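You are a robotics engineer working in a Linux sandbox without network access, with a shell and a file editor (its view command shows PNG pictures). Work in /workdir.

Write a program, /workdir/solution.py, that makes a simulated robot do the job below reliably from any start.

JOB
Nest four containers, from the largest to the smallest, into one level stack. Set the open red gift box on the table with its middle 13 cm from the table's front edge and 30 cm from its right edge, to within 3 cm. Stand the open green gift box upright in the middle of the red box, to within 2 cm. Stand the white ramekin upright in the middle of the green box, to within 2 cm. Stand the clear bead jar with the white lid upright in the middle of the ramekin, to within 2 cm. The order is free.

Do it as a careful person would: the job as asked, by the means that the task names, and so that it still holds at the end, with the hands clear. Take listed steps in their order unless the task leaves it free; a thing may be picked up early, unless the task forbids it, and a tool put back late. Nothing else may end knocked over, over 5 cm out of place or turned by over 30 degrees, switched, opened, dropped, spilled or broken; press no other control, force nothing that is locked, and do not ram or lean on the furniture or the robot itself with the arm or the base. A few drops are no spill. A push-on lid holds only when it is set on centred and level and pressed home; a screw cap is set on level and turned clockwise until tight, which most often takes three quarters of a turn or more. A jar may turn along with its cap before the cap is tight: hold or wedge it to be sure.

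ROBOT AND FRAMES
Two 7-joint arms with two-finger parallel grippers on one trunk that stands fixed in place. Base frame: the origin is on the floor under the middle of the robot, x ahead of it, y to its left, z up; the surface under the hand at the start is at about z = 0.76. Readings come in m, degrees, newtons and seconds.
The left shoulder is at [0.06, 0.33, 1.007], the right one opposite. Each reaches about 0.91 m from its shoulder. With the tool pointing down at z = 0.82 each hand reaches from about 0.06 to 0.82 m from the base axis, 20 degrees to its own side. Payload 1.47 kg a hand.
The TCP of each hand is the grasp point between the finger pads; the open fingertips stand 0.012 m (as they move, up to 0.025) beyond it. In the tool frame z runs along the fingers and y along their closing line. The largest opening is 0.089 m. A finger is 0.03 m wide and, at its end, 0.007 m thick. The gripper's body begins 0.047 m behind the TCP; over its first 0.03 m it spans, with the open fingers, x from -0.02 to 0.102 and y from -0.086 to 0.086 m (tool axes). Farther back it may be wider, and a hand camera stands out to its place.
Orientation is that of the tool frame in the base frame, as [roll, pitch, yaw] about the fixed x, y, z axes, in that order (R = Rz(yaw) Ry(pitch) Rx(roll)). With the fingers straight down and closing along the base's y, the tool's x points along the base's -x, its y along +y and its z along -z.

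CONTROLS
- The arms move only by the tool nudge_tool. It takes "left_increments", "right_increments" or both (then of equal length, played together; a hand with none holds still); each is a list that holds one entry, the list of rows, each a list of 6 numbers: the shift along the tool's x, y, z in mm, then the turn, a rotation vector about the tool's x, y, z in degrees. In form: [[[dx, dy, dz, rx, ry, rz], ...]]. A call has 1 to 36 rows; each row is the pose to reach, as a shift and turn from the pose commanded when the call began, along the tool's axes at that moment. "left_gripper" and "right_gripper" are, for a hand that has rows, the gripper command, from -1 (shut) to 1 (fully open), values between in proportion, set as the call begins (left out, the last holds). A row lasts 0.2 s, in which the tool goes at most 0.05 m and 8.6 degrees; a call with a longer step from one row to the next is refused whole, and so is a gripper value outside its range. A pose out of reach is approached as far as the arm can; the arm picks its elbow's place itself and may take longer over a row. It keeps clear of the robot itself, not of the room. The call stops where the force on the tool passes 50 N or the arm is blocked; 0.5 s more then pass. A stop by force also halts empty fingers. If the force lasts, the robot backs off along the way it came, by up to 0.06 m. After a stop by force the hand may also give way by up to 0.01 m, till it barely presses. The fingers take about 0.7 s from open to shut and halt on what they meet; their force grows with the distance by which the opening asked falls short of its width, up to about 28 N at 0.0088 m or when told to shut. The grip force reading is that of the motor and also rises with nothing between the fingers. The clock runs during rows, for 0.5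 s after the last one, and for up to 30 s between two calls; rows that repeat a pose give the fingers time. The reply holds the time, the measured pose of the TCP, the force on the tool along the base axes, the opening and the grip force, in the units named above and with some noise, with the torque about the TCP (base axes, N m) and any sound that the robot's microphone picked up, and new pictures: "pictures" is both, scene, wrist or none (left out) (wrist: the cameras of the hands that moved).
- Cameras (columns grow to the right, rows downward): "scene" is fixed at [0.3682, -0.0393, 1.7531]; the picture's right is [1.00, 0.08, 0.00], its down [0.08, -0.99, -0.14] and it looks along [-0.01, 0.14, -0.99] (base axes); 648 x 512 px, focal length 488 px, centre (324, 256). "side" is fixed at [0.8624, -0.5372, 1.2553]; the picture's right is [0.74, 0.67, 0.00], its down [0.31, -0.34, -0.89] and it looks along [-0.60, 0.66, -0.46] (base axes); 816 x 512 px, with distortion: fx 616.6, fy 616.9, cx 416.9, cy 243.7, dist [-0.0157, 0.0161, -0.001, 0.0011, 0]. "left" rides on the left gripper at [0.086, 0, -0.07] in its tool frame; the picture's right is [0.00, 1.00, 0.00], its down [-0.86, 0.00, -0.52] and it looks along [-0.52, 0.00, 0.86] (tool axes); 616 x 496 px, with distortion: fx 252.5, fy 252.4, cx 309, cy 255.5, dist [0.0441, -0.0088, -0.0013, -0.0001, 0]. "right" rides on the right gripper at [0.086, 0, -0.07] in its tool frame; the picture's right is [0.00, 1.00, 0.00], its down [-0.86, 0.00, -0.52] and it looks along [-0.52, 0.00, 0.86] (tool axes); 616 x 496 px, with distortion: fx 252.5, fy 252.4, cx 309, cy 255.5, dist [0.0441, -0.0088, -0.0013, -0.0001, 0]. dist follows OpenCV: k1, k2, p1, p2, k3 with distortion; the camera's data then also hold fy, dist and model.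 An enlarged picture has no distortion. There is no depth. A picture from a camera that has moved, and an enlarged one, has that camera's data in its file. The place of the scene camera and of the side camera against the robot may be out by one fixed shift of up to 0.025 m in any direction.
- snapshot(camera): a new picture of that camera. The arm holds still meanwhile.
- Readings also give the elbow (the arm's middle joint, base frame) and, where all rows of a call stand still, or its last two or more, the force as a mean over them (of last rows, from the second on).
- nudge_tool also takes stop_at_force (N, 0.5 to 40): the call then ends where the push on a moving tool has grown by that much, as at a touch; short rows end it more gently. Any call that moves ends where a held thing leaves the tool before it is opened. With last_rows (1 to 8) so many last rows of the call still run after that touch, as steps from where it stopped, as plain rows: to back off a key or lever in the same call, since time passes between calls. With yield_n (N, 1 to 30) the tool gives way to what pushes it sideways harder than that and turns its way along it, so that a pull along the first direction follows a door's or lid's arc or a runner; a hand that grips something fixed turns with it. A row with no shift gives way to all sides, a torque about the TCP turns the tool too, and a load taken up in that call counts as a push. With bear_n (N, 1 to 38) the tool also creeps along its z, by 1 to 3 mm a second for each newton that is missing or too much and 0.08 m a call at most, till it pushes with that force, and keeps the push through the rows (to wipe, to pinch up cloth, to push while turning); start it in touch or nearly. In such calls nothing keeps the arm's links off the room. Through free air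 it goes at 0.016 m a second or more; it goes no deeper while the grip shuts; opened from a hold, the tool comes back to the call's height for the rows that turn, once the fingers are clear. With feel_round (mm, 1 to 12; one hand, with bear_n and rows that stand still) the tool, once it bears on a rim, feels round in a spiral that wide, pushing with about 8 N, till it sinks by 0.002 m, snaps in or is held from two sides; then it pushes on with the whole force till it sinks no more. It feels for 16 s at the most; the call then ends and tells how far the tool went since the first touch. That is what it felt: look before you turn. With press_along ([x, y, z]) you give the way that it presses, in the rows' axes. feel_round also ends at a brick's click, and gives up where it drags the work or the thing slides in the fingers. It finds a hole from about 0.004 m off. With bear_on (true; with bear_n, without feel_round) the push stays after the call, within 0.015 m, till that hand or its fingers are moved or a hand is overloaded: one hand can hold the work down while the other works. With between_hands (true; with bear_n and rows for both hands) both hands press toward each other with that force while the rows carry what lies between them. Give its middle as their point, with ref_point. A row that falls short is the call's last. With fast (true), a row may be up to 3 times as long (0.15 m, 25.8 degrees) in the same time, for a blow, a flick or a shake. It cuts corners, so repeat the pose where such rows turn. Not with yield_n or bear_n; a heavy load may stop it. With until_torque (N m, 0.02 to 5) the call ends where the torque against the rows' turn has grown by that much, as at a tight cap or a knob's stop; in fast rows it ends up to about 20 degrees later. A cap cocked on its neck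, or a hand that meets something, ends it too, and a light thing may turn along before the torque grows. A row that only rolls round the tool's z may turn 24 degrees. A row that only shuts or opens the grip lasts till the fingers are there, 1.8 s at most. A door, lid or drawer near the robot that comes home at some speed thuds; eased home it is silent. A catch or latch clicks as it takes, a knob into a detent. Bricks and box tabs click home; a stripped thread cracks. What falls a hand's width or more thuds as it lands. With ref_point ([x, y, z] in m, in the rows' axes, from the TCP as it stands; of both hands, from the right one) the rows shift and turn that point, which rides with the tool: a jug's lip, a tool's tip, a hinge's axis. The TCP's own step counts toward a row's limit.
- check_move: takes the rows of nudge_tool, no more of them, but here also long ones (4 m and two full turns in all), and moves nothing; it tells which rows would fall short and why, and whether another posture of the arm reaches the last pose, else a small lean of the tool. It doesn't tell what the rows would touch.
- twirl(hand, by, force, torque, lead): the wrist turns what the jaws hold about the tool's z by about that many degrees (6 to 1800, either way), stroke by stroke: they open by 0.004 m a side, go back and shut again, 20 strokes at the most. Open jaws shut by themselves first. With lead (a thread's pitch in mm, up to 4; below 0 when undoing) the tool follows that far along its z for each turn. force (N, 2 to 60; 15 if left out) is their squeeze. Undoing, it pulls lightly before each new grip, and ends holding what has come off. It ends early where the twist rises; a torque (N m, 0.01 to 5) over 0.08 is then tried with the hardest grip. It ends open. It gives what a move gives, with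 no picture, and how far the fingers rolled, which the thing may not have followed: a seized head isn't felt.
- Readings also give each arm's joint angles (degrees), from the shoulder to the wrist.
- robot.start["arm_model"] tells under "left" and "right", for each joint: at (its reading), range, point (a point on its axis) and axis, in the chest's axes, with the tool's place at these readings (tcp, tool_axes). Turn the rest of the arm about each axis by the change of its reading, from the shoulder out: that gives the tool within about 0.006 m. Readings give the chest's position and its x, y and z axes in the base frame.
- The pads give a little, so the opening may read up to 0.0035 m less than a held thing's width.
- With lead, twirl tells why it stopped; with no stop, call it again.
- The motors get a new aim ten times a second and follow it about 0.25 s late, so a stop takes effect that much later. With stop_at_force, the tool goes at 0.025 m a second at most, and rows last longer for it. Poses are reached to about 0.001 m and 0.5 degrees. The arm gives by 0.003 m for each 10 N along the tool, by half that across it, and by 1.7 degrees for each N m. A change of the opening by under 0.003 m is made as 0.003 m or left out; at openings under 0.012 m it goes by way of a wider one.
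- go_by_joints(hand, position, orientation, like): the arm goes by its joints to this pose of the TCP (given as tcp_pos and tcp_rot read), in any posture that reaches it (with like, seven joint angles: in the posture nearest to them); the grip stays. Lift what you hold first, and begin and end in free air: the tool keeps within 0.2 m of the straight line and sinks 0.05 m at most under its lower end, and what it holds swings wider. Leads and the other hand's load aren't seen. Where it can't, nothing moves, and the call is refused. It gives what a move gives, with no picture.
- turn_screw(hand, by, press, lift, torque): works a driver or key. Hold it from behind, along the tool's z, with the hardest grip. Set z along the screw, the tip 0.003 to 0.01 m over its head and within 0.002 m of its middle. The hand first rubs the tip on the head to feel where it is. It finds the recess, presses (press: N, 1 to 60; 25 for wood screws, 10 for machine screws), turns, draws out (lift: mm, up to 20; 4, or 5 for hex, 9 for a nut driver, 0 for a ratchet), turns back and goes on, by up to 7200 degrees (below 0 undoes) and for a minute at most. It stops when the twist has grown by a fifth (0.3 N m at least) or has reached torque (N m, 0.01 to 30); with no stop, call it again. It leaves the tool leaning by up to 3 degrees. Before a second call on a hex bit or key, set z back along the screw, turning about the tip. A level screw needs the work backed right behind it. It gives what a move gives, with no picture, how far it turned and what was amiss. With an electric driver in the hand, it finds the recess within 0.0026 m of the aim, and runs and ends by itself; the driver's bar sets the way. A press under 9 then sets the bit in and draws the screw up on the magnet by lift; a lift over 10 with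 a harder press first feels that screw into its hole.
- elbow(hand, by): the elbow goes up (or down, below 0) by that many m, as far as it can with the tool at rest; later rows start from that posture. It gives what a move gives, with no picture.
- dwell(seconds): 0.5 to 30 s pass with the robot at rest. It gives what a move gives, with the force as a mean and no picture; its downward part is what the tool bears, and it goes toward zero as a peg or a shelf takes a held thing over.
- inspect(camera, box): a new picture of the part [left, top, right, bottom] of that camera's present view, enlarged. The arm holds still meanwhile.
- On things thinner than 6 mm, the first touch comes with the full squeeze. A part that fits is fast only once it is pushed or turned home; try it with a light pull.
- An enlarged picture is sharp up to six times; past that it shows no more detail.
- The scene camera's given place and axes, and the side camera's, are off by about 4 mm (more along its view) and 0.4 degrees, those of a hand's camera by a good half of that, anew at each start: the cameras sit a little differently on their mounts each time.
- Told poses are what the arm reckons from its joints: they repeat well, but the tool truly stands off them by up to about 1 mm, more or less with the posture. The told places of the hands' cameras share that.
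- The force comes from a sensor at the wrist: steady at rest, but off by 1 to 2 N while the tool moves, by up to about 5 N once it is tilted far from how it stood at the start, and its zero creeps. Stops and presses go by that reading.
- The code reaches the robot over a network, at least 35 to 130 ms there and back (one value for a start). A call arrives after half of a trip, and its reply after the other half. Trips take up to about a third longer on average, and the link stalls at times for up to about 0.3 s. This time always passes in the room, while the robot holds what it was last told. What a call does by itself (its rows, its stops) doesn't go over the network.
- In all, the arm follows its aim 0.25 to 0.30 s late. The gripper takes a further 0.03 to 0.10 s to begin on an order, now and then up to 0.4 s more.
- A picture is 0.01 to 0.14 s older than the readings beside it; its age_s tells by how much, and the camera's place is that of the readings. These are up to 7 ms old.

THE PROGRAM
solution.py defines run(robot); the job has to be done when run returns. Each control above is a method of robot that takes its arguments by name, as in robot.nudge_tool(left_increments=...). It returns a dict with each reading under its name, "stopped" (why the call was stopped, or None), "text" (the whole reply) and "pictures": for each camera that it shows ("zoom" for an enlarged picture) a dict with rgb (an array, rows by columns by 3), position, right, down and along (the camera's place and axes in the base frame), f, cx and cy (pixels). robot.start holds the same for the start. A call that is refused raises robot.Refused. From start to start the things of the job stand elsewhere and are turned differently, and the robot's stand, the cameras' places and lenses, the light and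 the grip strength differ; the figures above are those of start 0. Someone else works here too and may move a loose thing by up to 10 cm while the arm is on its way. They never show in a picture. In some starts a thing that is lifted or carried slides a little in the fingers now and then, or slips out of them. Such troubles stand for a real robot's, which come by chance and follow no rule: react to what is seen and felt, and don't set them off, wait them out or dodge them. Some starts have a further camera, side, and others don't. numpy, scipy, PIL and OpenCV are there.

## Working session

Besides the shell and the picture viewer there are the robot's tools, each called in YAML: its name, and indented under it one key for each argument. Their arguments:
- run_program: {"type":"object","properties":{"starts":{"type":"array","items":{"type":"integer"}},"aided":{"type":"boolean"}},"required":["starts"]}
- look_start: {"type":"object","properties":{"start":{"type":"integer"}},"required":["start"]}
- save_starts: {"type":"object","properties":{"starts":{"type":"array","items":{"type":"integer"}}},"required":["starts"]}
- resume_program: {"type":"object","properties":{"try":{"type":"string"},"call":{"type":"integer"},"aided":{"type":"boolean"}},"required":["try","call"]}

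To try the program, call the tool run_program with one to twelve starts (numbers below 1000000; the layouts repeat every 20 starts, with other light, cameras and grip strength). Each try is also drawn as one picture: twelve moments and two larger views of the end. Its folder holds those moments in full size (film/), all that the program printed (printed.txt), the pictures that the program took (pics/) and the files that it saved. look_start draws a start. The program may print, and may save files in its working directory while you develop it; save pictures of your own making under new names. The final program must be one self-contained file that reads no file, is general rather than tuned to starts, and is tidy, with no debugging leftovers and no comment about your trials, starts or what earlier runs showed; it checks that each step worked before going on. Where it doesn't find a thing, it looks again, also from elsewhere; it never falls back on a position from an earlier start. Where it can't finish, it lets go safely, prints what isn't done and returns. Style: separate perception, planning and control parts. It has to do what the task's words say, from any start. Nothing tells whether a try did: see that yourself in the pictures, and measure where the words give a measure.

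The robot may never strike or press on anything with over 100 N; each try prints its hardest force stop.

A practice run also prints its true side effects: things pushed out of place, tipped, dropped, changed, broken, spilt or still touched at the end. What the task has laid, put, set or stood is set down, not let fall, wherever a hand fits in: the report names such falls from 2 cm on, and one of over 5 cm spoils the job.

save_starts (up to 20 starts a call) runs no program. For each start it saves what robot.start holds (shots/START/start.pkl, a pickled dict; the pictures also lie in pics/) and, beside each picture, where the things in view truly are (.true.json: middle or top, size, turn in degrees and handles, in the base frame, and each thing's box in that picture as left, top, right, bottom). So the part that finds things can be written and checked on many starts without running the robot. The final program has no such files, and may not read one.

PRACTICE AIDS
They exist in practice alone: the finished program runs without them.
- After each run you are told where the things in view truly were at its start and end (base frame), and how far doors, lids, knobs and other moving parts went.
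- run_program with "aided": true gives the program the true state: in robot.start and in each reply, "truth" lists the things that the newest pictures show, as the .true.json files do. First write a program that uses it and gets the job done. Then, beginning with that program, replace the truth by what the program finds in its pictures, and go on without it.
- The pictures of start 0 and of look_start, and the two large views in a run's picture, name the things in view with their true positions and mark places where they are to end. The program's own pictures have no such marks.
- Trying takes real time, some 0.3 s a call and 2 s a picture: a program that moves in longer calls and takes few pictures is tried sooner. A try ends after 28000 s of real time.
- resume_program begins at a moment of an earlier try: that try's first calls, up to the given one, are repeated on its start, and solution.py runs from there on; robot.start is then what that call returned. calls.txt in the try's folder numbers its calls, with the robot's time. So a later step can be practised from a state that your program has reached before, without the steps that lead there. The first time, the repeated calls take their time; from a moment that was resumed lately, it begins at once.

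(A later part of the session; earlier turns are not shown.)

View /tmp/scenes0.png

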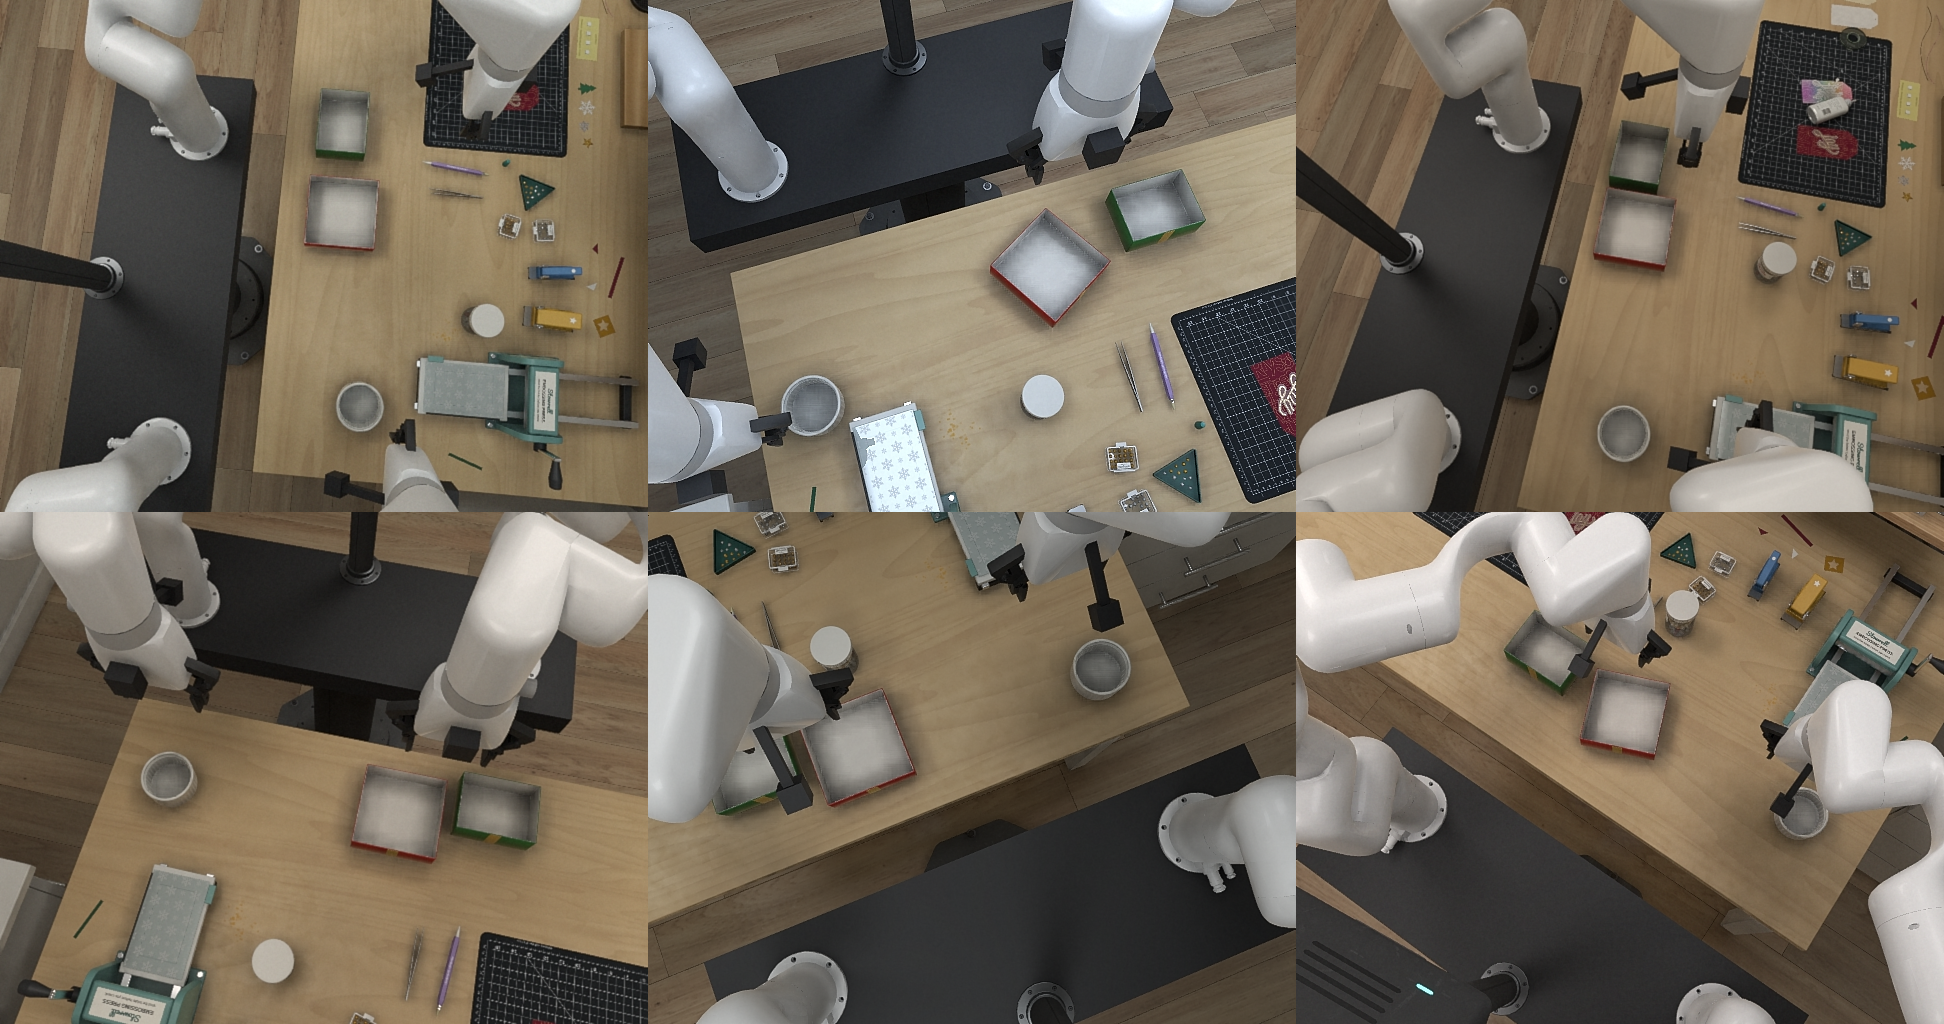

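View /tmp/scenes1.png

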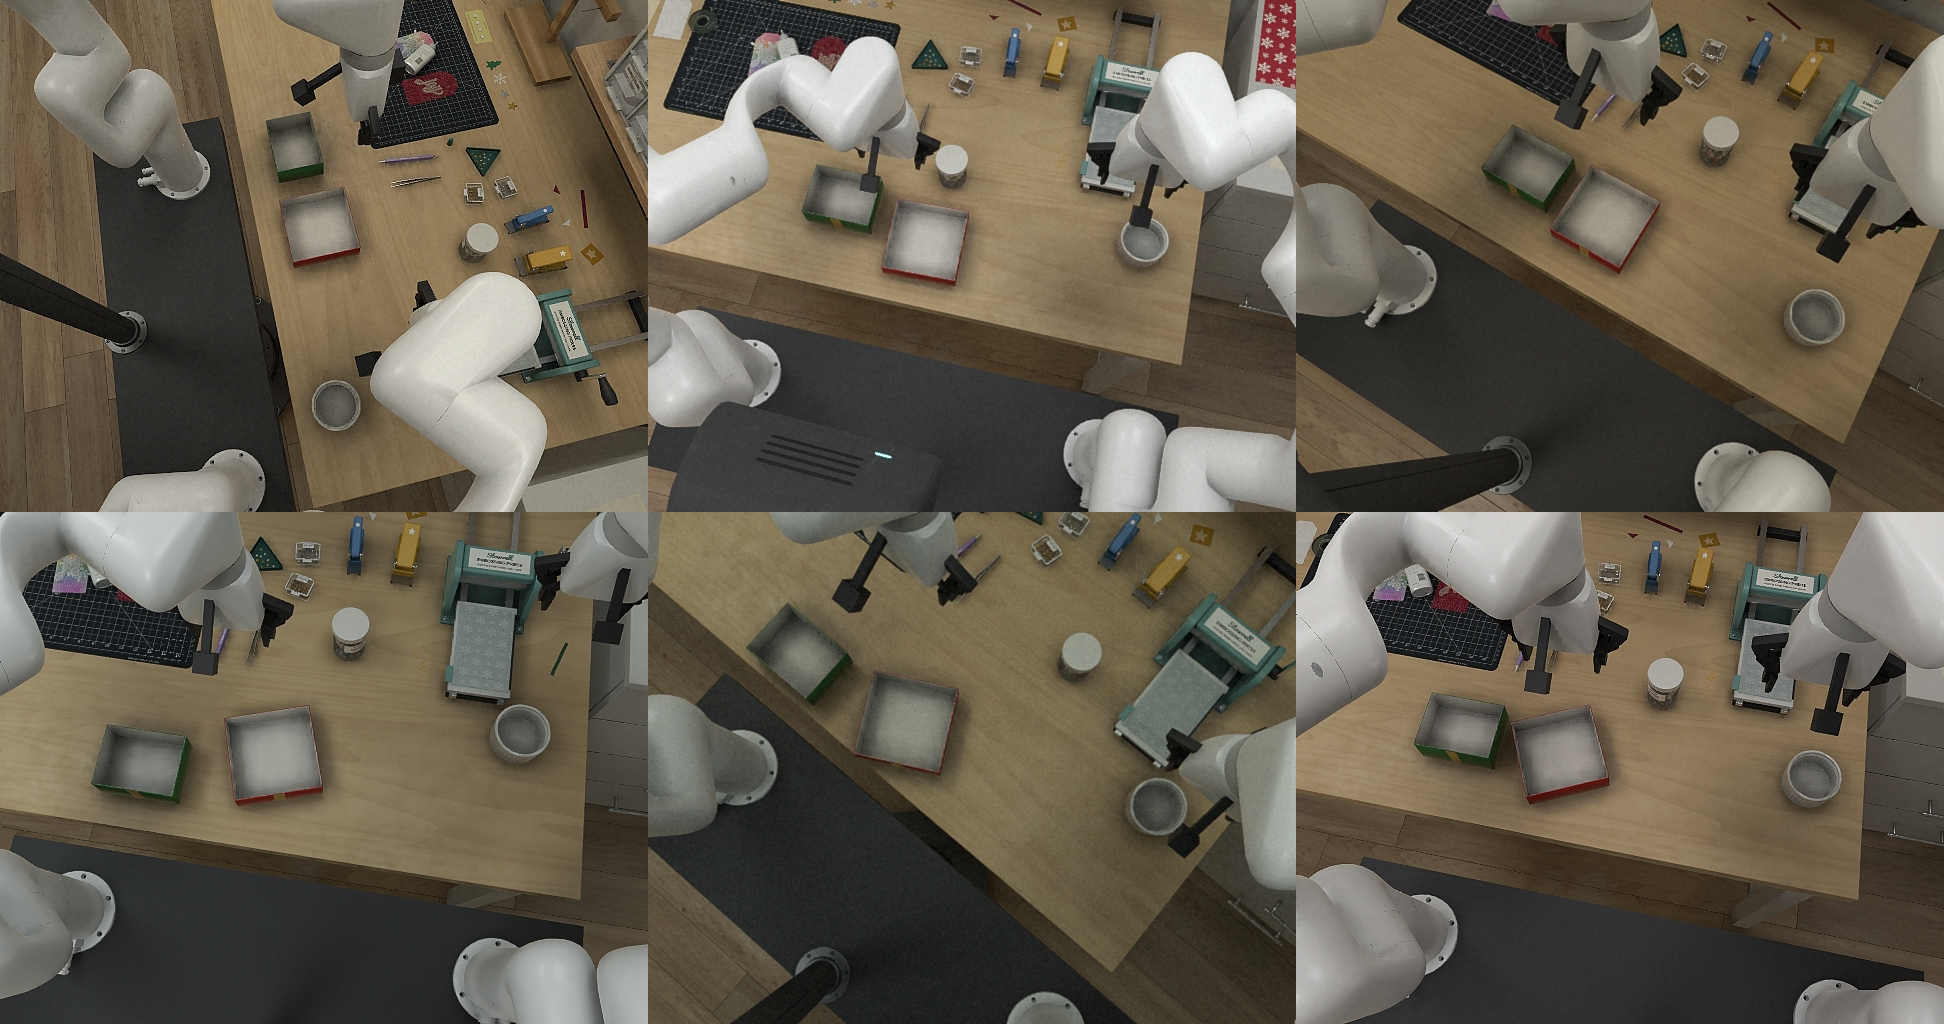

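```bash
cd /workdir; python3 -c "
from PIL import Image
im=Image.new('RGB',(616*3,496*2))
for j,(i,c) in enumerate([(1,'left'),(4,'left'),(10,'left'),(8,'right'),(14,'left'),(17,'right')]):
    im.paste(Image.open(f'/workdir/shots/{i}/pics/000_{c}.png'),((j%3)*616,(j//3)*496))
im.save(f'/tmp/wr.png')
import pickle
for i in range(20):
    s=pickle.load(open(f'shots/{i}/start.pkl','rb'))
    p=s['pictures']
    print(i,[ (c,p[c]['rgb'].shape[:2],p[c]['f'],p[c].get('model')) for c in p], p['left'].get('dist'), p['side']['position'])
"
```

```text
0 [('scene', (512, 648), 488.5, None), ('right', (496, 616), 252.5, 'radial'), ('left', (496, 616), 252.5, 'radial'), ('side', (512, 816), 616.6, 'radial')] [ 0.0441 -0.0088 -0.0013 -0.0001  0.    ] [ 0.8624 -0.5372  1.2553]
1 [('scene', (512, 648), 604.7, None), ('right', (496, 616), 252.5, 'radial'), ('left', (496, 616), 252.5, 'radial'), ('side', (512, 816), 696.1, 'radial')] [ 0.0441 -0.0088 -0.0013 -0.0001  0.    ] [0.8245 0.6726 1.2806]
2 [('scene', (512, 648), 503.5, None), ('right', (496, 616), 252.5, 'radial'), ('left', (496, 616), 252.5, 'radial'), ('side', (512, 816), 696.1, 'radial')] [ 0.0441 -0.0088 -0.0013 -0.0001  0.    ] [0.8773 0.652  1.1002]
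3 [('scene', (512, 648), 567.3, None), ('right', (496, 616), 252.5, 'radial'), ('left', (496, 616), 252.5, 'radial'), ('side', (512, 816), 695.0, 'radial')] [ 0.0441 -0.0088 -0.0013 -0.0001  0.    ] [ 0.0577 -0.6418  1.186 ]
4 [('scene', (512, 648), 620.8, None), ('right', (496, 616), 252.5, 'radial'), ('left', (496, 616), 252.5, 'radial'), ('side', (512, 816), 685.0, 'radial')] [ 0.0441 -0.0088 -0.0013 -0.0001  0.    ] [0.8575 0.5386 1.2463]
5 [('scene', (512, 648), 703.4, None), ('right', (496, 616), 252.5, 'radial'), ('left', (496, 616), 252.5, 'radial'), ('side', (512, 816), 696.1, 'radial')] [ 0.0441 -0.0088 -0.0013 -0.0001  0.    ] [0.8244 0.6747 1.1385]
6 [('scene', (512, 648), 494.9, None), ('right', (496, 616), 252.5, 'radial'), ('left', (496, 616), 252.5, 'radial'), ('side', (512, 816), 691.7, 'radial')] [ 0.0441 -0.0088 -0.0013 -0.0001  0.    ] [ 0.3589 -0.7829  1.2166]
7 [('scene', (512, 648), 703.4, None), ('right', (496, 616), 252.5, 'radial'), ('left', (496, 616), 252.5, 'radial'), ('side', (512, 816), 696.1, 'radial')] [ 0.0441 -0.0088 -0.0013 -0.0001  0.    ] [ 0.1507 -0.8259  1.1466]
8 [('scene', (512, 648), 562.1, None), ('right', (496, 616), 252.5, 'radial'), ('left', (496, 616), 252.5, 'radial'), ('side', (512, 816), 696.1, 'radial')] [ 0.0441 -0.0088 -0.0013 -0.0001  0.    ] [0.8019 0.6341 1.0734]
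9 [('scene', (512, 648), 626.0, None), ('right', (496, 616), 252.5, 'radial'), ('left', (496, 616), 252.5, 'radial'), ('side', (512, 816), 627.4, 'radial')] [ 0.0441 -0.0088 -0.0013 -0.0001  0.    ] [0.1826 0.7965 1.1547]
10 [('scene', (512, 648), 629.1, None), ('right', (496, 616), 252.5, 'radial'), ('left', (496, 616), 252.5, 'radial'), ('side', (512, 816), 696.1, 'radial')] [ 0.0441 -0.0088 -0.0013 -0.0001  0.    ] [0.7123 0.7416 1.2785]
11 [('scene', (512, 648), 577.5, None), ('right', (496, 616), 252.5, 'radial'), ('left', (496, 616), 252.5, 'radial'), ('side', (512, 816), 599.1, 'radial')] [ 0.0441 -0.0088 -0.0013 -0.0001  0.    ] [ 0.4258 -0.7136  1.2235]
12 [('scene', (512, 648), 570.9, None), ('right', (496, 616), 252.5, 'radial'), ('left', (496, 616), 252.5, 'radial'), ('side', (512, 816), 696.1, 'radial')] [ 0.0441 -0.0088 -0.0013 -0.0001  0.    ] [ 0.8784 -0.5687  1.1937]
13 [('scene', (512, 648), 460.4, None), ('right', (496, 616), 252.5, 'radial'), ('left', (496, 616), 252.5, 'radial'), ('side', (512, 816), 605.5, 'radial')] [ 0.0441 -0.0088 -0.0013 -0.0001  0.    ] [0.3272 0.8572 1.2575]
14 [('scene', (512, 648), 501.2, None), ('right', (496, 616), 252.5, 'radial'), ('left', (496, 616), 252.5, 'radial'), ('side', (512, 816), 636.1, 'radial')] [ 0.0441 -0.0088 -0.0013 -0.0001  0.    ] [0.2845 0.8987 1.0981]
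15 [('scene', (512, 648), 703.4, None), ('right', (496, 616), 252.5, 'radial'), ('left', (496, 616), 252.5, 'radial'), ('side', (512, 816), 696.1, 'radial')] [ 0.0441 -0.0088 -0.0013 -0.0001  0.    ] [0.6928 0.7582 1.1709]
16 [('scene', (512, 648), 575.9, None), ('right', (496, 616), 252.5, 'radial'), ('left', (496, 616), 252.5, 'radial'), ('side', (512, 816), 696.1, 'radial')] [ 0.0441 -0.0088 -0.0013 -0.0001  0.    ] [0.105  1.1874 1.1076]
17 [('scene', (512, 648), 703.4, None), ('right', (496, 616), 252.5, 'radial'), ('left', (496, 616), 252.5, 'radial'), ('side', (512, 816), 693.2, 'radial')] [ 0.0441 -0.0088 -0.0013 -0.0001  0.    ] [0.7021 0.7434 1.1524]
18 [('scene', (512, 648), 703.4, None), ('right', (496, 616), 252.5, 'radial'), ('left', (496, 616), 252.5, 'radial'), ('side', (512, 816), 603.1, 'radial')] [ 0.0441 -0.0088 -0.0013 -0.0001  0.    ] [0.641  0.6642 1.234 ]
19 [('scene', (512, 648), 537.1, None), ('right', (496, 616), 252.5, 'radial'), ('left', (496, 616), 252.5, 'radial'), ('side', (512, 816), 696.1, 'radial')] [ 0.0441 -0.0088 -0.0013 -0.0001  0.    ] [0.7812 0.694  1.1548]
```

View /tmp/wr.png

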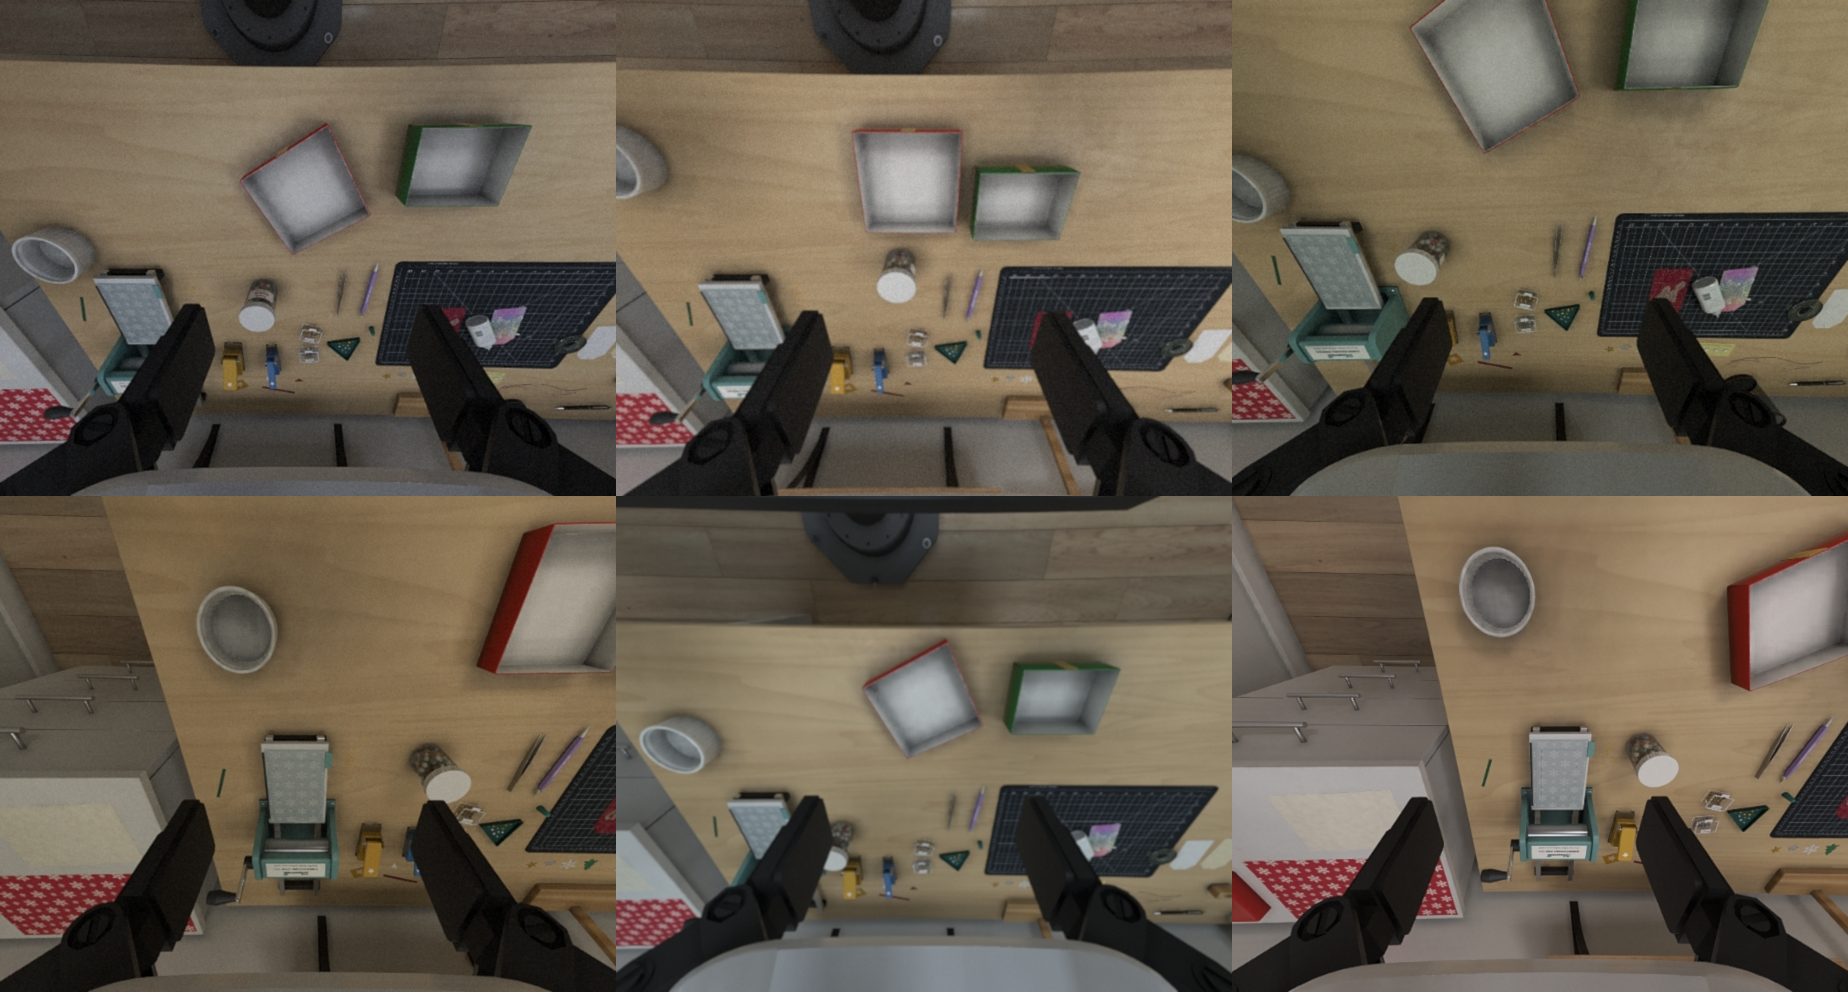

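```bash
cd /workdir; python3 -c "
import json,glob
for f in sorted(glob.glob('shots/4/pics/*.true.json'))[:2]:
    for t in json.load(open(f))['things']:
        if 'jar' in t['name']: print(t)
"
mkdir -p dev; cat > dev/base.py <<'EOF'
import numpy as np, pickle
from scipy.spatial.transform import Rotation as Rot
def pose(r,h):
    return np.array(r[h+'_tcp_pos']), Rot.from_euler('xyz',r[h+'_tcp_rot'],degrees=True).as_matrix()
def down(yaw,lean=0):
    return Rot.from_euler('z',yaw,degrees=True).as_matrix()@Rot.from_euler('y',-lean,degrees=True).as_matrix()@np.diag([-1.,1,-1])
class B:
    def __init__(s,robot):
        s.robot=robot; s.r=robot.start; s.log=[]
    def rows(s,h,p,R,step=0.04,turn=7.5):
        p0,R0=pose(s.r,h)
        d=R0.T@(np.array(p)-p0); rv=Rot.from_matrix(R0.T@R).as_rotvec(degrees=True)
        n=int(max(1,np.ceil(np.linalg.norm(d)/step),np.ceil(np.linalg.norm(rv)/turn)))
        return [list(map(float,np.r_[d*1000*k/n,rv*k/n])) for k in range(1,n+1)]
    def go(s,h,p,R,grip=None,step=0.04,hold=0,**kw):
        rows=s.rows(h,p,R,step); rows+= [rows[-1]]*hold
        a={h+'_increments':[rows]}
        if grip is not None: a[h+'_gripper']=grip
        s.r=s.robot.nudge_tool(**a,**kw)
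        p1,R1=pose(s.r,h)
        print('go',h,np.round(p,4),'err',np.round((p1-p)*1000,1),np.round(Rot.from_matrix(R1@R.T).as_rotvec(degrees=True),2),'t',s.r['time'],'stop',s.r['stopped'],'w',s.r[h+'_width'],s.r[h+'_grip_force'],'F',s.r[h+'_wrist_force'],s.r[h+'_wrist_torque'],'q',s.r[h+'_joint angles'])
        return s.r
    def grip(s,h,g,n=4):
        s.r=s.robot.nudge_tool(**{h+'_increments':[[[0]*6]*n],h+'_gripper':g})
        print('grip',h,g,'w',s.r[h+'_width'],s.r[h+'_grip_force'],'F',s.r[h+'_wrist_force'],s.r[h+'_wrist_torque'],s.r[h+'_tcp_pos'],s.r['stopped'])
    def snap(s,cam,tag):
        r=s.robot.snapshot(camera=cam); s.log.append((tag,r)); return r
    def zoom(s,cam,box,tag):
        r=s.robot.inspect(camera=cam,box=box); s.log.append((tag,r)); return r
    def save(s):
        pickle.dump(s.log,open('log.pkl','wb'))
EOF
cat dev/base.py > solution.py; cat >> solution.py <<'EOF'
def run(robot):
    b=B(robot)
    T={}
    for t in robot.start['truth'] if isinstance(robot.start['truth'],list) else sum(robot.start['truth'].values(),[]):
        if 'centre' in t and 'size' in t:
            n=t['name']
            if n=='gift box': n='red' if t['size'][1]>0.12 else 'green'
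            T[n]=t
    print(T)
    red=np.array(T['red']['centre']); gr=np.array(T['green']['centre']); ra=np.array(T['ramekin']['centre']); jar=np.array(T['bead jar']['centre'])
    r=robot.check_move(right_increments=[b.rows('right',[0.75,0.0,0.82],down(0),0.3,40)]); print(r)
    r=robot.check_move(left_increments=[b.rows('left',[0.4,0.3,0.82],down(-90),0.3,40)]); print(r)
    b.go('left',[red[0]+0.02,red[1],0.92],down(0)); r=b.snap('left','red'); print(r['text'],list(r))
    b.go('left',[gr[0]+0.02,gr[1],0.90],down(0)); b.snap('left','green')
    b.go('left',[gr[0],gr[1],0.90],down(90)); b.snap('left','green90')
    b.go('left',[gr[0]-0.049,gr[1],0.86],down(90),grip=-0.3); b.snap('left','green_pre')
    b.go('left',[gr[0]-0.049,gr[1],0.803],down(90)); b.snap('left','green_at')
    b.grip('left',-1); b.snap('left','green_grip'); b.snap('side','green_grip')
    b.go('left',[gr[0]-0.049,gr[1],0.83],down(90),hold=3); b.snap('left','green_up'); b.snap('side','green_up')
    b.go('left',[gr[0]-0.049,gr[1],0.80],down(90),stop_at_force=3)
    b.grip('left',-0.6)
    b.go('left',[gr[0]-0.049,gr[1],0.95],down(90))
    b.go('right',[ra[0]+0.02,ra[1],0.88],down(0)); b.snap('right','ram')
    b.zoom('right',[200,100,420,320],'ramz')
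    b.go('right',[ra[0],ra[1]+0.04,0.85],down(0),grip=-0.2); b.snap('right','ram_pre')
    b.go('right',[ra[0],ra[1]+0.04,0.80],down(0)); b.snap('right','ram_at')
    b.grip('right',-1); b.snap('right','ram_grip')
    b.zoom('side',[290,330,450,470],'ram_grip')
    b.go('right',[ra[0],ra[1]+0.04,0.82],down(0),hold=3); b.snap('right','ram_up')
    b.zoom('side',[290,330,450,470],'ram_up')
    b.go('right',[ra[0],ra[1]+0.04,0.795],down(0),stop_at_force=3)
    b.grip('right',-0.4)
    b.go('right',[ra[0],ra[1]+0.04,0.93],down(0))
    b.zoom('side',[290,330,450,470],'ram_side')
    b.zoom('side',[540,340,700,480],'jar_side')
    b.go('right',[jar[0]-0.05,jar[1],0.93],down(0),grip=1); b.snap('right','jar')
    b.go('right',[jar[0],jar[1],0.88],down(0),grip=1); b.snap('right','jar_pre')
    b.save()
EOF
```

```text
{'name': 'bead jar', 'centre': [0.527, 0.097, 0.8], 'size': [0.056, 0.056, 0.08], 'yaw': 169.0, 'tilt': 0, 'foot_top_z': [0.76, 0.84], 'box': [266, 248, 299, 278]}
{'name': 'bead jar lid', 'centre': [0.527, 0.097, 0.838], 'size': [0.062, 0.061, 0.012], 'yaw': 169.0, 'tilt': 0, 'foot_top_z': [0.832, 0.844], 'box': [260, 268, 300, 303]}
{'name': 'bead jar', 'centre': [0.527, 0.097, 0.8], 'size': [0.056, 0.056, 0.08], 'yaw': 169.0, 'tilt': 0, 'foot_top_z': [0.76, 0.84], 'box': [469, 221, 528, 268]}
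{'name': 'bead jar lid', 'centre': [0.527, 0.097, 0.838], 'size': [0.062, 0.061, 0.012], 'yaw': 169.0, 'tilt': 0, 'foot_top_z': [0.832, 0.844], 'box': [493, 240, 549, 281]}
```

run_program:
  starts: [0]
  aided: true

```text
start 0: the program ran to its end; ended at 35 s after 43 calls; force stops 0; side effects: none; picture: runs/002_start0/film.png
truly, at the start (base frame, m): gift box middle [0.38, 0.17, 0.781], turned -90.0 degrees; table front strip top [0.385, 0.55, 0.76], turned -90.0 degrees; gift box middle [0.367, 0.355, 0.786], turned -90.0 degrees; gift box top [0.38, 0.17, 0.764], turned -90.0 degrees; ramekin middle [0.444, -0.203, 0.783], turned -36.0 degrees; green parcel top [0.367, 0.355, 0.764], turned -90.0 degrees; bead jar middle [0.665, -0.022, 0.8], turned 143.0 degrees; dish top [0.444, -0.203, 0.768], turned -36.0 degrees; gem picker pen middle [0.612, 0.29, 0.765], turned 83.0 degrees; tweezer leg middle [0.621, 0.237, 0.764], turned to -0.0 degrees (shut 0.0, open 5.0); steel tweezers middle [0.612, 0.232, 0.764], turned 177.0 degrees; glue cap middle [0.715, 0.31, 0.77], turned -90.0 degrees; embossing folder lid middle [0.639, -0.154, 0.798], turned to -0.0 degrees (shut 0.0, open 115.0); press bed middle [0.64, -0.155, 0.791], slid to 0.0 (shut 0.0, open 0.21); press crank middle [0.765, -0.253, 0.884], turned to 0.0 degrees (shut 0.0, open 360.0); gold gem box lid middle [0.723, 0.175, 0.776], turned to -0.0 degrees (shut 0.0, open 150.0)
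truly, at the end (base frame, m): gift box middle [0.38, 0.17, 0.781], turned -90.0 degrees; table front strip top [0.385, 0.55, 0.76], turned -90.0 degrees; gift box middle [0.367, 0.354, 0.786], turned -90.0 degrees; gift box top [0.38, 0.17, 0.764], turned -90.0 degrees; ramekin middle [0.444, -0.203, 0.783], turned -38.0 degrees; green parcel top [0.367, 0.354, 0.764], turned -90.0 degrees; bead jar middle [0.665, -0.022, 0.8], turned 143.0 degrees; dish top [0.444, -0.203, 0.768], turned -38.0 degrees; bead jar lid middle [0.665, -0.022, 0.838], turned 143.0 degrees; embossing folder lid middle [0.639, -0.154, 0.798], turned to -0.0 degrees (shut 0.0, open 115.0); press bed middle [0.64, -0.155, 0.791], slid to 0.0 (shut 0.0, open 0.21); star punch lever middle [0.814, -0.006, 0.806], turned to -0.0 degrees (shut 0.0, open 21.0); press roller middle [0.765, -0.155, 0.817], turned to 0.0 degrees (shut 0.0, open 360.0); star punch middle [0.813, -0.006, 0.781], turned -93.0 degrees; hole punch lever middle [0.818, 0.087, 0.805], turned to -0.0 degrees (shut 0.0, open 21.0); hole punch middle [0.817, 0.087, 0.781], turned -86.0 degrees
truly, parts that move: tweezer leg turns from 0 (shut) to 5 (open) degrees: -0 at the start, -0 to -0 on the way, -0 at the end; embossing folder lid turns from 0 (shut) to 115 (open) degrees: -0 at the start, -0 to -0 on the way, -0 at the end; press bed slides from 0 (shut) to 210 (open) mm: 0 at the start, 0 to 0 on the way, 0 at the end; press crank turns from 0 (shut) to 360 (open) degrees: 0 at the start, 0 to 0 on the way, 0 at the end; gold gem box lid turns from 0 (shut) to 150 (open) degrees: -0 at the start, -0 to -0 on the way, -0 at the end; press roller turns from 0 (shut) to 360 (open) degrees: 0 at the start, 0 to 0 on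 the way, 0 at the end; star punch lever turns from 0 (shut) to 21 (open) degrees: -0 at the start, -0 to -0 on the way, -0 at the end; hole punch lever turns from 0 (shut) to 21 (open) degrees: -0 at the start, -0 to -0 on the way, -0 at the end
-54.0]
go left [0.318 0.355 0.8  ] err [ 0.2  0.  30.5] [-0.1 -0.1  0.4] t 14.6 stop stopped in row 1 (left hand): the force on the tool changed by as much as was asked; the commanded pose now lies on the row's line, as far along as the tool got w 0.0029 25.0 F [0.4, 0.1, 0.4] [0.0, 0.06, -0.03] q [51.1, -55.2, -63.8, 164.5, -55.7, 62.9, -54.1]
grip left -0.6 w 0.0179 0.1 F [0.4, 0.0, 0.0] [0.01, 0.06, -0.01] [0.3182, 0.3551, 0.8305] None
go left [0.318 0.355 0.95 ] err [-0.3 -0.4 -0.2] [-0.  -0.  -0.2] t 17.5 stop None w 0.0179 0.1 F [0.1, -0.2, 0.1] [0.04, 0.0, 0.0] q [51.4, -63.1, -43.8, 152.8, -38.4, 83.7, -57.4]
go right [ 0.464 -0.203  0.88 ] err [-0.4  1.1  0.1] [-0.1  0.  -0.1] t 19.0 stop None w 0.0889 0.0 F [0.1, 0.1, 0.4] [-0.02, 0.01, 0.01] q [110.7, -47.3, -83.2, 130.4, -51.8, 68.2, -123.9]
go right [ 0.444 -0.163  0.85 ] err [ 0.6 -0.7  0. ] [ 0.1 -0.  -0.1] t 20.8 stop None w 0.0356 0.1 F [0.4, -0.1, 0.2] [0.02, 0.05, 0.0] q [117.6, -46.0, -88.0, 133.0, -53.8, 62.8, -117.5]
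go right [ 0.444 -0.163  0.8  ] err [-1.2 -0.1 -0.3] [-0.   0.1  0.4] t 22.0 stop None w 0.0356 0.1 F [-0.2, 0.2, -0.1] [-0.04, -0.05, 0.01] q [123.3, -47.0, -97.7, 134.5, -59.9, 56.8, -114.8]
grip right -1 w 0.0083 27.3 F [-0.6, -1.0, 3.5] [-0.4, -0.02, -0.01] [0.4437, -0.1632, 0.8015] None
go right [ 0.444 -0.163  0.82 ] err [-0.1  0.4 -1.7] [ 0.7  0.1 -0.1] t 25.7 stop None w 0.0083 28.2 F [0.0, -0.2, -2.1] [0.1, -0.01, 0.0] q [120.6, -46.6, -93.9, 134.3, -57.4, 58.3, -116.0]
go right [ 0.444 -0.163  0.795] err [ 0.  -0.2  9.3] [0.3 0.  0. ] t 27.5 stop stopped in row 1 (right hand): the force on the tool changed by as much as was asked; the commanded pose now lies on the row's line, as far along as the tool got w 0.0083 28.1 F [-0.5, 0.1, -1.9] [0.06, -0.09, 0.0] q [122.5, -46.8, -96.8, 134.5, -59.3, 56.9, -115.0]
grip right -0.4 w 0.0268 0.1 F [-0.1, 0.0, 0.2] [0.0, -0.02, 0.0] [0.4441, -0.1634, 0.8042] None
go right [ 0.444 -0.163  0.93 ] err [ 0.  -0.2  0.3] [ 0.1 -0.3 -0.1] t 30.6 stop None w 0.0268 0.0 F [-0.3, 0.0, 0.6] [0.0, -0.07, 0.0] q [111.3, -44.2, -74.8, 128.1, -45.1, 72.4, -121.3]
go right [ 0.615 -0.022  0.93 ] err [-0.4  0.7 -1.5] [-0.1  0.3  0. ] t 33.0 stop None w 0.0889 0.1 F [0.0, 0.1, -0.5] [-0.01, -0.01, 0.01] q [170.6, -54.9, -111.2, 71.4, -49.9, 84.7, -126.8]
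go right [ 0.665 -0.022  0.88 ] err [ 0.  -0.2  0.1] [ 0.1  0.1 -0. ] t 34.5 stop None w 0.0889 0.0 F [0.1, -0.1, -0.1] [0.0, 0.01, 0.0] q [175.4, -75.3, -93.9, 56.0, -75.5, 95.0, -128.5]
```

```bash
cd /workdir; ls runs/002_start0 runs/002_start0/pics | head -80 | tr '\n' ' '; cut -c1-900 runs/002_start0/printed.txt | sed -n '2,42p'; cat > dev/mont.py <<'EOF'
import sys
from PIL import Image, ImageDraw
def mont(files,out,cols=3,w=616,h=496):
    rows=(len(files)+cols-1)//cols
    im=Image.new('RGB',(w*cols,h*rows))
    for j,f in enumerate(files):
        a=Image.open(f).convert('RGB') if isinstance(f,str) else Image.fromarray(f)
        s=min(w/a.width,h/a.height)
        a=a.resize((int(a.width*s),int(a.height*s)),Image.LANCZOS)
        if isinstance(f,str): ImageDraw.Draw(a).text((3,3),f.split('/')[-1],fill=(255,255,0))
        im.paste(a,((j%cols)*w,(j//cols)*h))
    im.save(out)
if __name__=='__main__':
    mont(sys.argv[2:],sys.argv[1])
EOF
python3 -c "
import pickle,sys
sys.path.insert(0,'dev')
from mont import mont
L=pickle.load(open('runs/002_start0/log.pkl','rb'))
im={}
for t,r in L:
    for c,p in r['pictures'].items(): im[t+'_'+c]=p['rgb']
print(list(im))
mont([im[k] for k in ['red_left','green90_left','green_pre_left','green_grip_left','green_up_left','green_up_side']],'/tmp/a.png')
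mont([im[k] for k in ['ram_right','ram_pre_right','ram_up_right','ram_up_zoom','jar_side_zoom','jar_pre_right']],'/tmp/b.png')
"
```

```text
runs/002_start0: calls.txt film film.png log.pkl pics printed.txt solution.py  runs/002_start0/pics: 000_left.json 000_left.png 000_right.json 000_right.png 000_scene.json 000_scene.png 000_side.json 000_side.png 004_left.json 004_left.png 006_left.json 006_left.png 009_left.json 009_left.png 011_left.json 011_left.png 013_left.json 013_left.png 015_left.json 015_left.png 016_side.json 016_side.png 019_left.json 019_left.png 020_side.json 020_side.png 026_right.json 026_right.png 027_zoom.json 027_zoom.png 029_right.json 029_right.png 031_right.json 031_right.png 033_right.json 033_right.png 035_zoom.json 035_zoom.png 037_right.json 037_right.png 038_zoom.json 038_zoom.png 043_zoom.json 043_zoom.png 044_zoom.json 044_zoom.png 046_right.json 046_right.png 049_right.json 049_right.png {'stopped': None, 'text': 'right hand would fall short: row 2 (row 2: the arm is stretched; short by 0.053 m and 0.0 degrees; no clear posture reaches the last pose from here; it does with the tool turned by [21.0, -21.0, 0.0] degrees about the base axes)', 'right hand would fall short': 'row 2 (row 2: the arm is stretched; short by 0.053 m and 0.0 degrees; no clear posture reaches the last pose from here; it does with the tool turned by [21.0, -21.0, 0.0] degrees about the base axes)', 'truth': [{'name': 'gift box', 'centre': [0.38, 0.17, 0.781], 'size': [0.141, 0.141, 0.042], 'yaw': -90.0, 'tilt': 0, 'foot_top_z': [0.76, 0.802]}, {'name': 'table front strip', 'top': [0.385, 0.55, 0.76], 'size': [1.6, 0.24], 'yaw': -90.0}, {'name': 'gift box', 'centre': [0.367, 0.355, 0.786], 'size': [0.131, 0.101, 0.052], 'yaw': -90.0, 'tilt': 0, 'foot_top_z': [0.76,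 0.812]}, {'name': 'gift box', 'top'
{'stopped': None, 'text': 'left hand would fall short: row 2, 3 (row 2: joint 7 at its end (1 is at the shoulder); short by 0.016 m and 6.0 degrees; another posture of the arm reaches the last pose)', 'left hand would fall short': 'row 2, 3 (row 2: joint 7 at its end (1 is at the shoulder); short by 0.016 m and 6.0 degrees; another posture of the arm reaches the last pose)', 'truth': [{'name': 'gift box', 'centre': [0.38, 0.17, 0.781], 'size': [0.141, 0.141, 0.042], 'yaw': -90.0, 'tilt': 0, 'foot_top_z': [0.76, 0.802]}, {'name': 'table front strip', 'top': [0.385, 0.55, 0.76], 'size': [1.6, 0.24], 'yaw': -90.0}, {'name': 'gift box', 'centre': [0.367, 0.355, 0.786], 'size': [0.131, 0.101, 0.052], 'yaw': -90.0, 'tilt': 0, 'foot_top_z': [0.76, 0.812]}, {'name': 'gift box', 'top': [0.38, 0.17, 0.764], 'size': [0.134, 0.134], 'yaw': -90.0}, {'name': 'ramekin', 'centre': [0.444, -0.203, 0.783]
go left [0.4  0.17 0.92] err [-0.4  0.2 -0.4] [ 0.1 -0.2  0. ] t 2.3 stop None w 0.0889 0.0 F [0.1, 0.5, 0.1] [-0.07, 0.01, 0.0] q [105.8, -50.9, -68.4, 136.7, -48.6, 74.8, -115.4]
taken ['stopped', 'text', 'taken', 'truth', 'pictures']
go left [0.387 0.355 0.9  ] err [ 0.1 -0.2  0. ] [-0.2 -0.1 -0. ] t 4.0 stop None w 0.0889 0.1 F [0.3, 0.0, 0.0] [0.01, 0.05, 0.0] q [74.4, -67.8, -65.5, 145.6, -57.7, 84.4, -136.8]
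go left [0.367 0.355 0.9  ] err [ 0.4 -0.4 -0.1] [0.3 0.3 0. ] t 7.4 stop None w 0.0889 0.0 F [0.3, -0.2, -0.2] [0.03, 0.04, 0.0] q [60.0, -52.6, -58.3, 150.5, -45.7, 71.6, -56.2]
go left [0.318 0.355 0.86 ] err [ 0.2 -0.3 -0.1] [-0.2 -0.2  0. ] t 8.6 stop None w 0.0307 0.1 F [0.0, -0.1, 0.1] [0.01, 0.02, -0.01] q [50.4, -59.4, -57.9, 162.6, -51.0, 69.3, -55.3]
go left [0.318 0.355 0.803] err [-0.7  0.7 -0.2] [-0.1  0.4 -0.1] t 9.7 stop None w 0.0307 0.0 F [0.1, 0.3, -0.5] [-0.02, 0.01, 0.0] q [54.1, -51.6, -71.1, 165.3, -61.0, 57.7, -52.8]
grip left -1 w 0.0029 24.9 F [0.0, 0.3, -0.2] [-0.03, -0.04, 0.0] [0.3171, 0.3556, 0.8033] None
go left [0.318 0.355 0.83 ] err [0.2 0.1 0.5] [-0.1 -0.2  0.4] t 13.4 stop None w 0.0029 25.2 F [0.4, -0.2, 0.5] [0.02, 0.01, 0.0] q [51.1, -55.4, -63.8, 164.5, -55.9, 63.0, -54.0]
go left [0.318 0.355 0.8  ] err [ 0.2  0.  30.5] [-0.1 -0.1  0.4] t 14.6 stop stopped in row 1 (left hand): the force on the tool changed by as much as was asked; the commanded pose now lies on the row's line, as far along as the tool got w 0.0029 25.0 F [0.4, 0.1, 0.4] [0.0, 0.06, -0.03] q [51.1, -55.2, -63.8, 164.5, -55.7, 62.9, -54.1]
grip left -0.6 w 0.0179 0.1 F [0.4, 0.0, 0.0] [0.01, 0.06, -0.01] [0.3182, 0.3551, 0.8305] None
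go left [0.318 0.355 0.95 ] err [-0.3 -0.4 -0.2] [-0.  -0.  -0.2] t 17.5 stop None w 0.0179 0.1 F [0.1, -0.2, 0.1] [0.04, 0.0, 0.0] q [51.4, -63.1, -43.8, 152.8, -38.4, 83.7, -57.4]
go right [ 0.464 -0.203  0.88 ] err [-0.4  1.1  0.1] [-0.1  0.  -0.1] t 19.0 stop None w 0.0889 0.0 F [0.1, 0.1, 0.4] [-0.02, 0.01, 0.01] q [110.7, -47.3, -83.2, 130.4, -51.8, 68.2, -123.9]
go right [ 0.444 -0.163  0.85 ] err [ 0.6 -0.7  0. ] [ 0.1 -0.  -0.1] t 20.8 stop None w 0.0356 0.1 F [0.4, -0.1, 0.2] [0.02, 0.05, 0.0] q [117.6, -46.0, -88.0, 133.0, -53.8, 62.8, -117.5]
go right [ 0.444 -0.163  0.8  ] err [-1.2 -0.1 -0.3] [-0.   0.1  0.4] t 22.0 stop None w 0.0356 0.1 F [-0.2, 0.2, -0.1] [-0.04, -0.05, 0.01] q [123.3, -47.0, -97.7, 134.5, -59.9, 56.8, -114.8]
grip right -1 w 0.0083 27.3 F [-0.6, -1.0, 3.5] [-0.4, -0.02, -0.01] [0.4437, -0.1632, 0.8015] None
go right [ 0.444 -0.163  0.82 ] err [-0.1  0.4 -1.7] [ 0.7  0.1 -0.1] t 25.7 stop None w 0.0083 28.2 F [0.0, -0.2, -2.1] [0.1, -0.01, 0.0] q [120.6, -46.6, -93.9, 134.3, -57.4, 58.3, -116.0]
go right [ 0.444 -0.163  0.795] err [ 0.  -0.2  9.3] [0.3 0.  0. ] t 27.5 stop stopped in row 1 (right hand): the force on the tool changed by as much as was asked; the commanded pose now lies on the row's line, as far along as the tool got w 0.0083 28.1 F [-0.5, 0.1, -1.9] [0.06, -0.09, 0.0] q [122.5, -46.8, -96.8, 134.5, -59.3, 56.9, -115.0]
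grip right -0.4 w 0.0268 0.1 F [-0.1, 0.0, 0.2] [0.0, -0.02, 0.0] [0.4441, -0.1634, 0.8042] None
go right [ 0.444 -0.163  0.93 ] err [ 0.  -0.2  0.3] [ 0.1 -0.3 -0.1] t 30.6 stop None w 0.0268 0.0 F [-0.3, 0.0, 0.6] [0.0, -0.07, 0.0] q [111.3, -44.2, -74.8, 128.1, -45.1, 72.4, -121.3]
go right [ 0.615 -0.022  0.93 ] err [-0.4  0.7 -1.5] [-0.1  0.3  0. ] t 33.0 stop None w 0.0889 0.1 F [0.0, 0.1, -0.5] [-0.01, -0.01, 0.01] q [170.6, -54.9, -111.2, 71.4, -49.9, 84.7, -126.8]
go right [ 0.665 -0.022  0.88 ] err [ 0.  -0.2  0.1] [ 0.1  0.1 -0. ] t 34.5 stop None w 0.0889 0.0 F [0.1, -0.1, -0.1] [0.0, 0.01, 0.0] q [175.4, -75.3, -93.9, 56.0, -75.5, 95.0, -128.5]
['red_left', 'green_left', 'green90_left', 'green_pre_left', 'green_at_left', 'green_grip_left', 'green_grip_side', 'green_up_left', 'green_up_side', 'ram_right', 'ramz_zoom', 'ram_pre_right', 'ram_at_right', 'ram_grip_right', 'ram_grip_zoom', 'ram_up_right', 'ram_up_zoom', 'ram_side_zoom', 'jar_side_zoom', 'jar_right', 'jar_pre_right']
```

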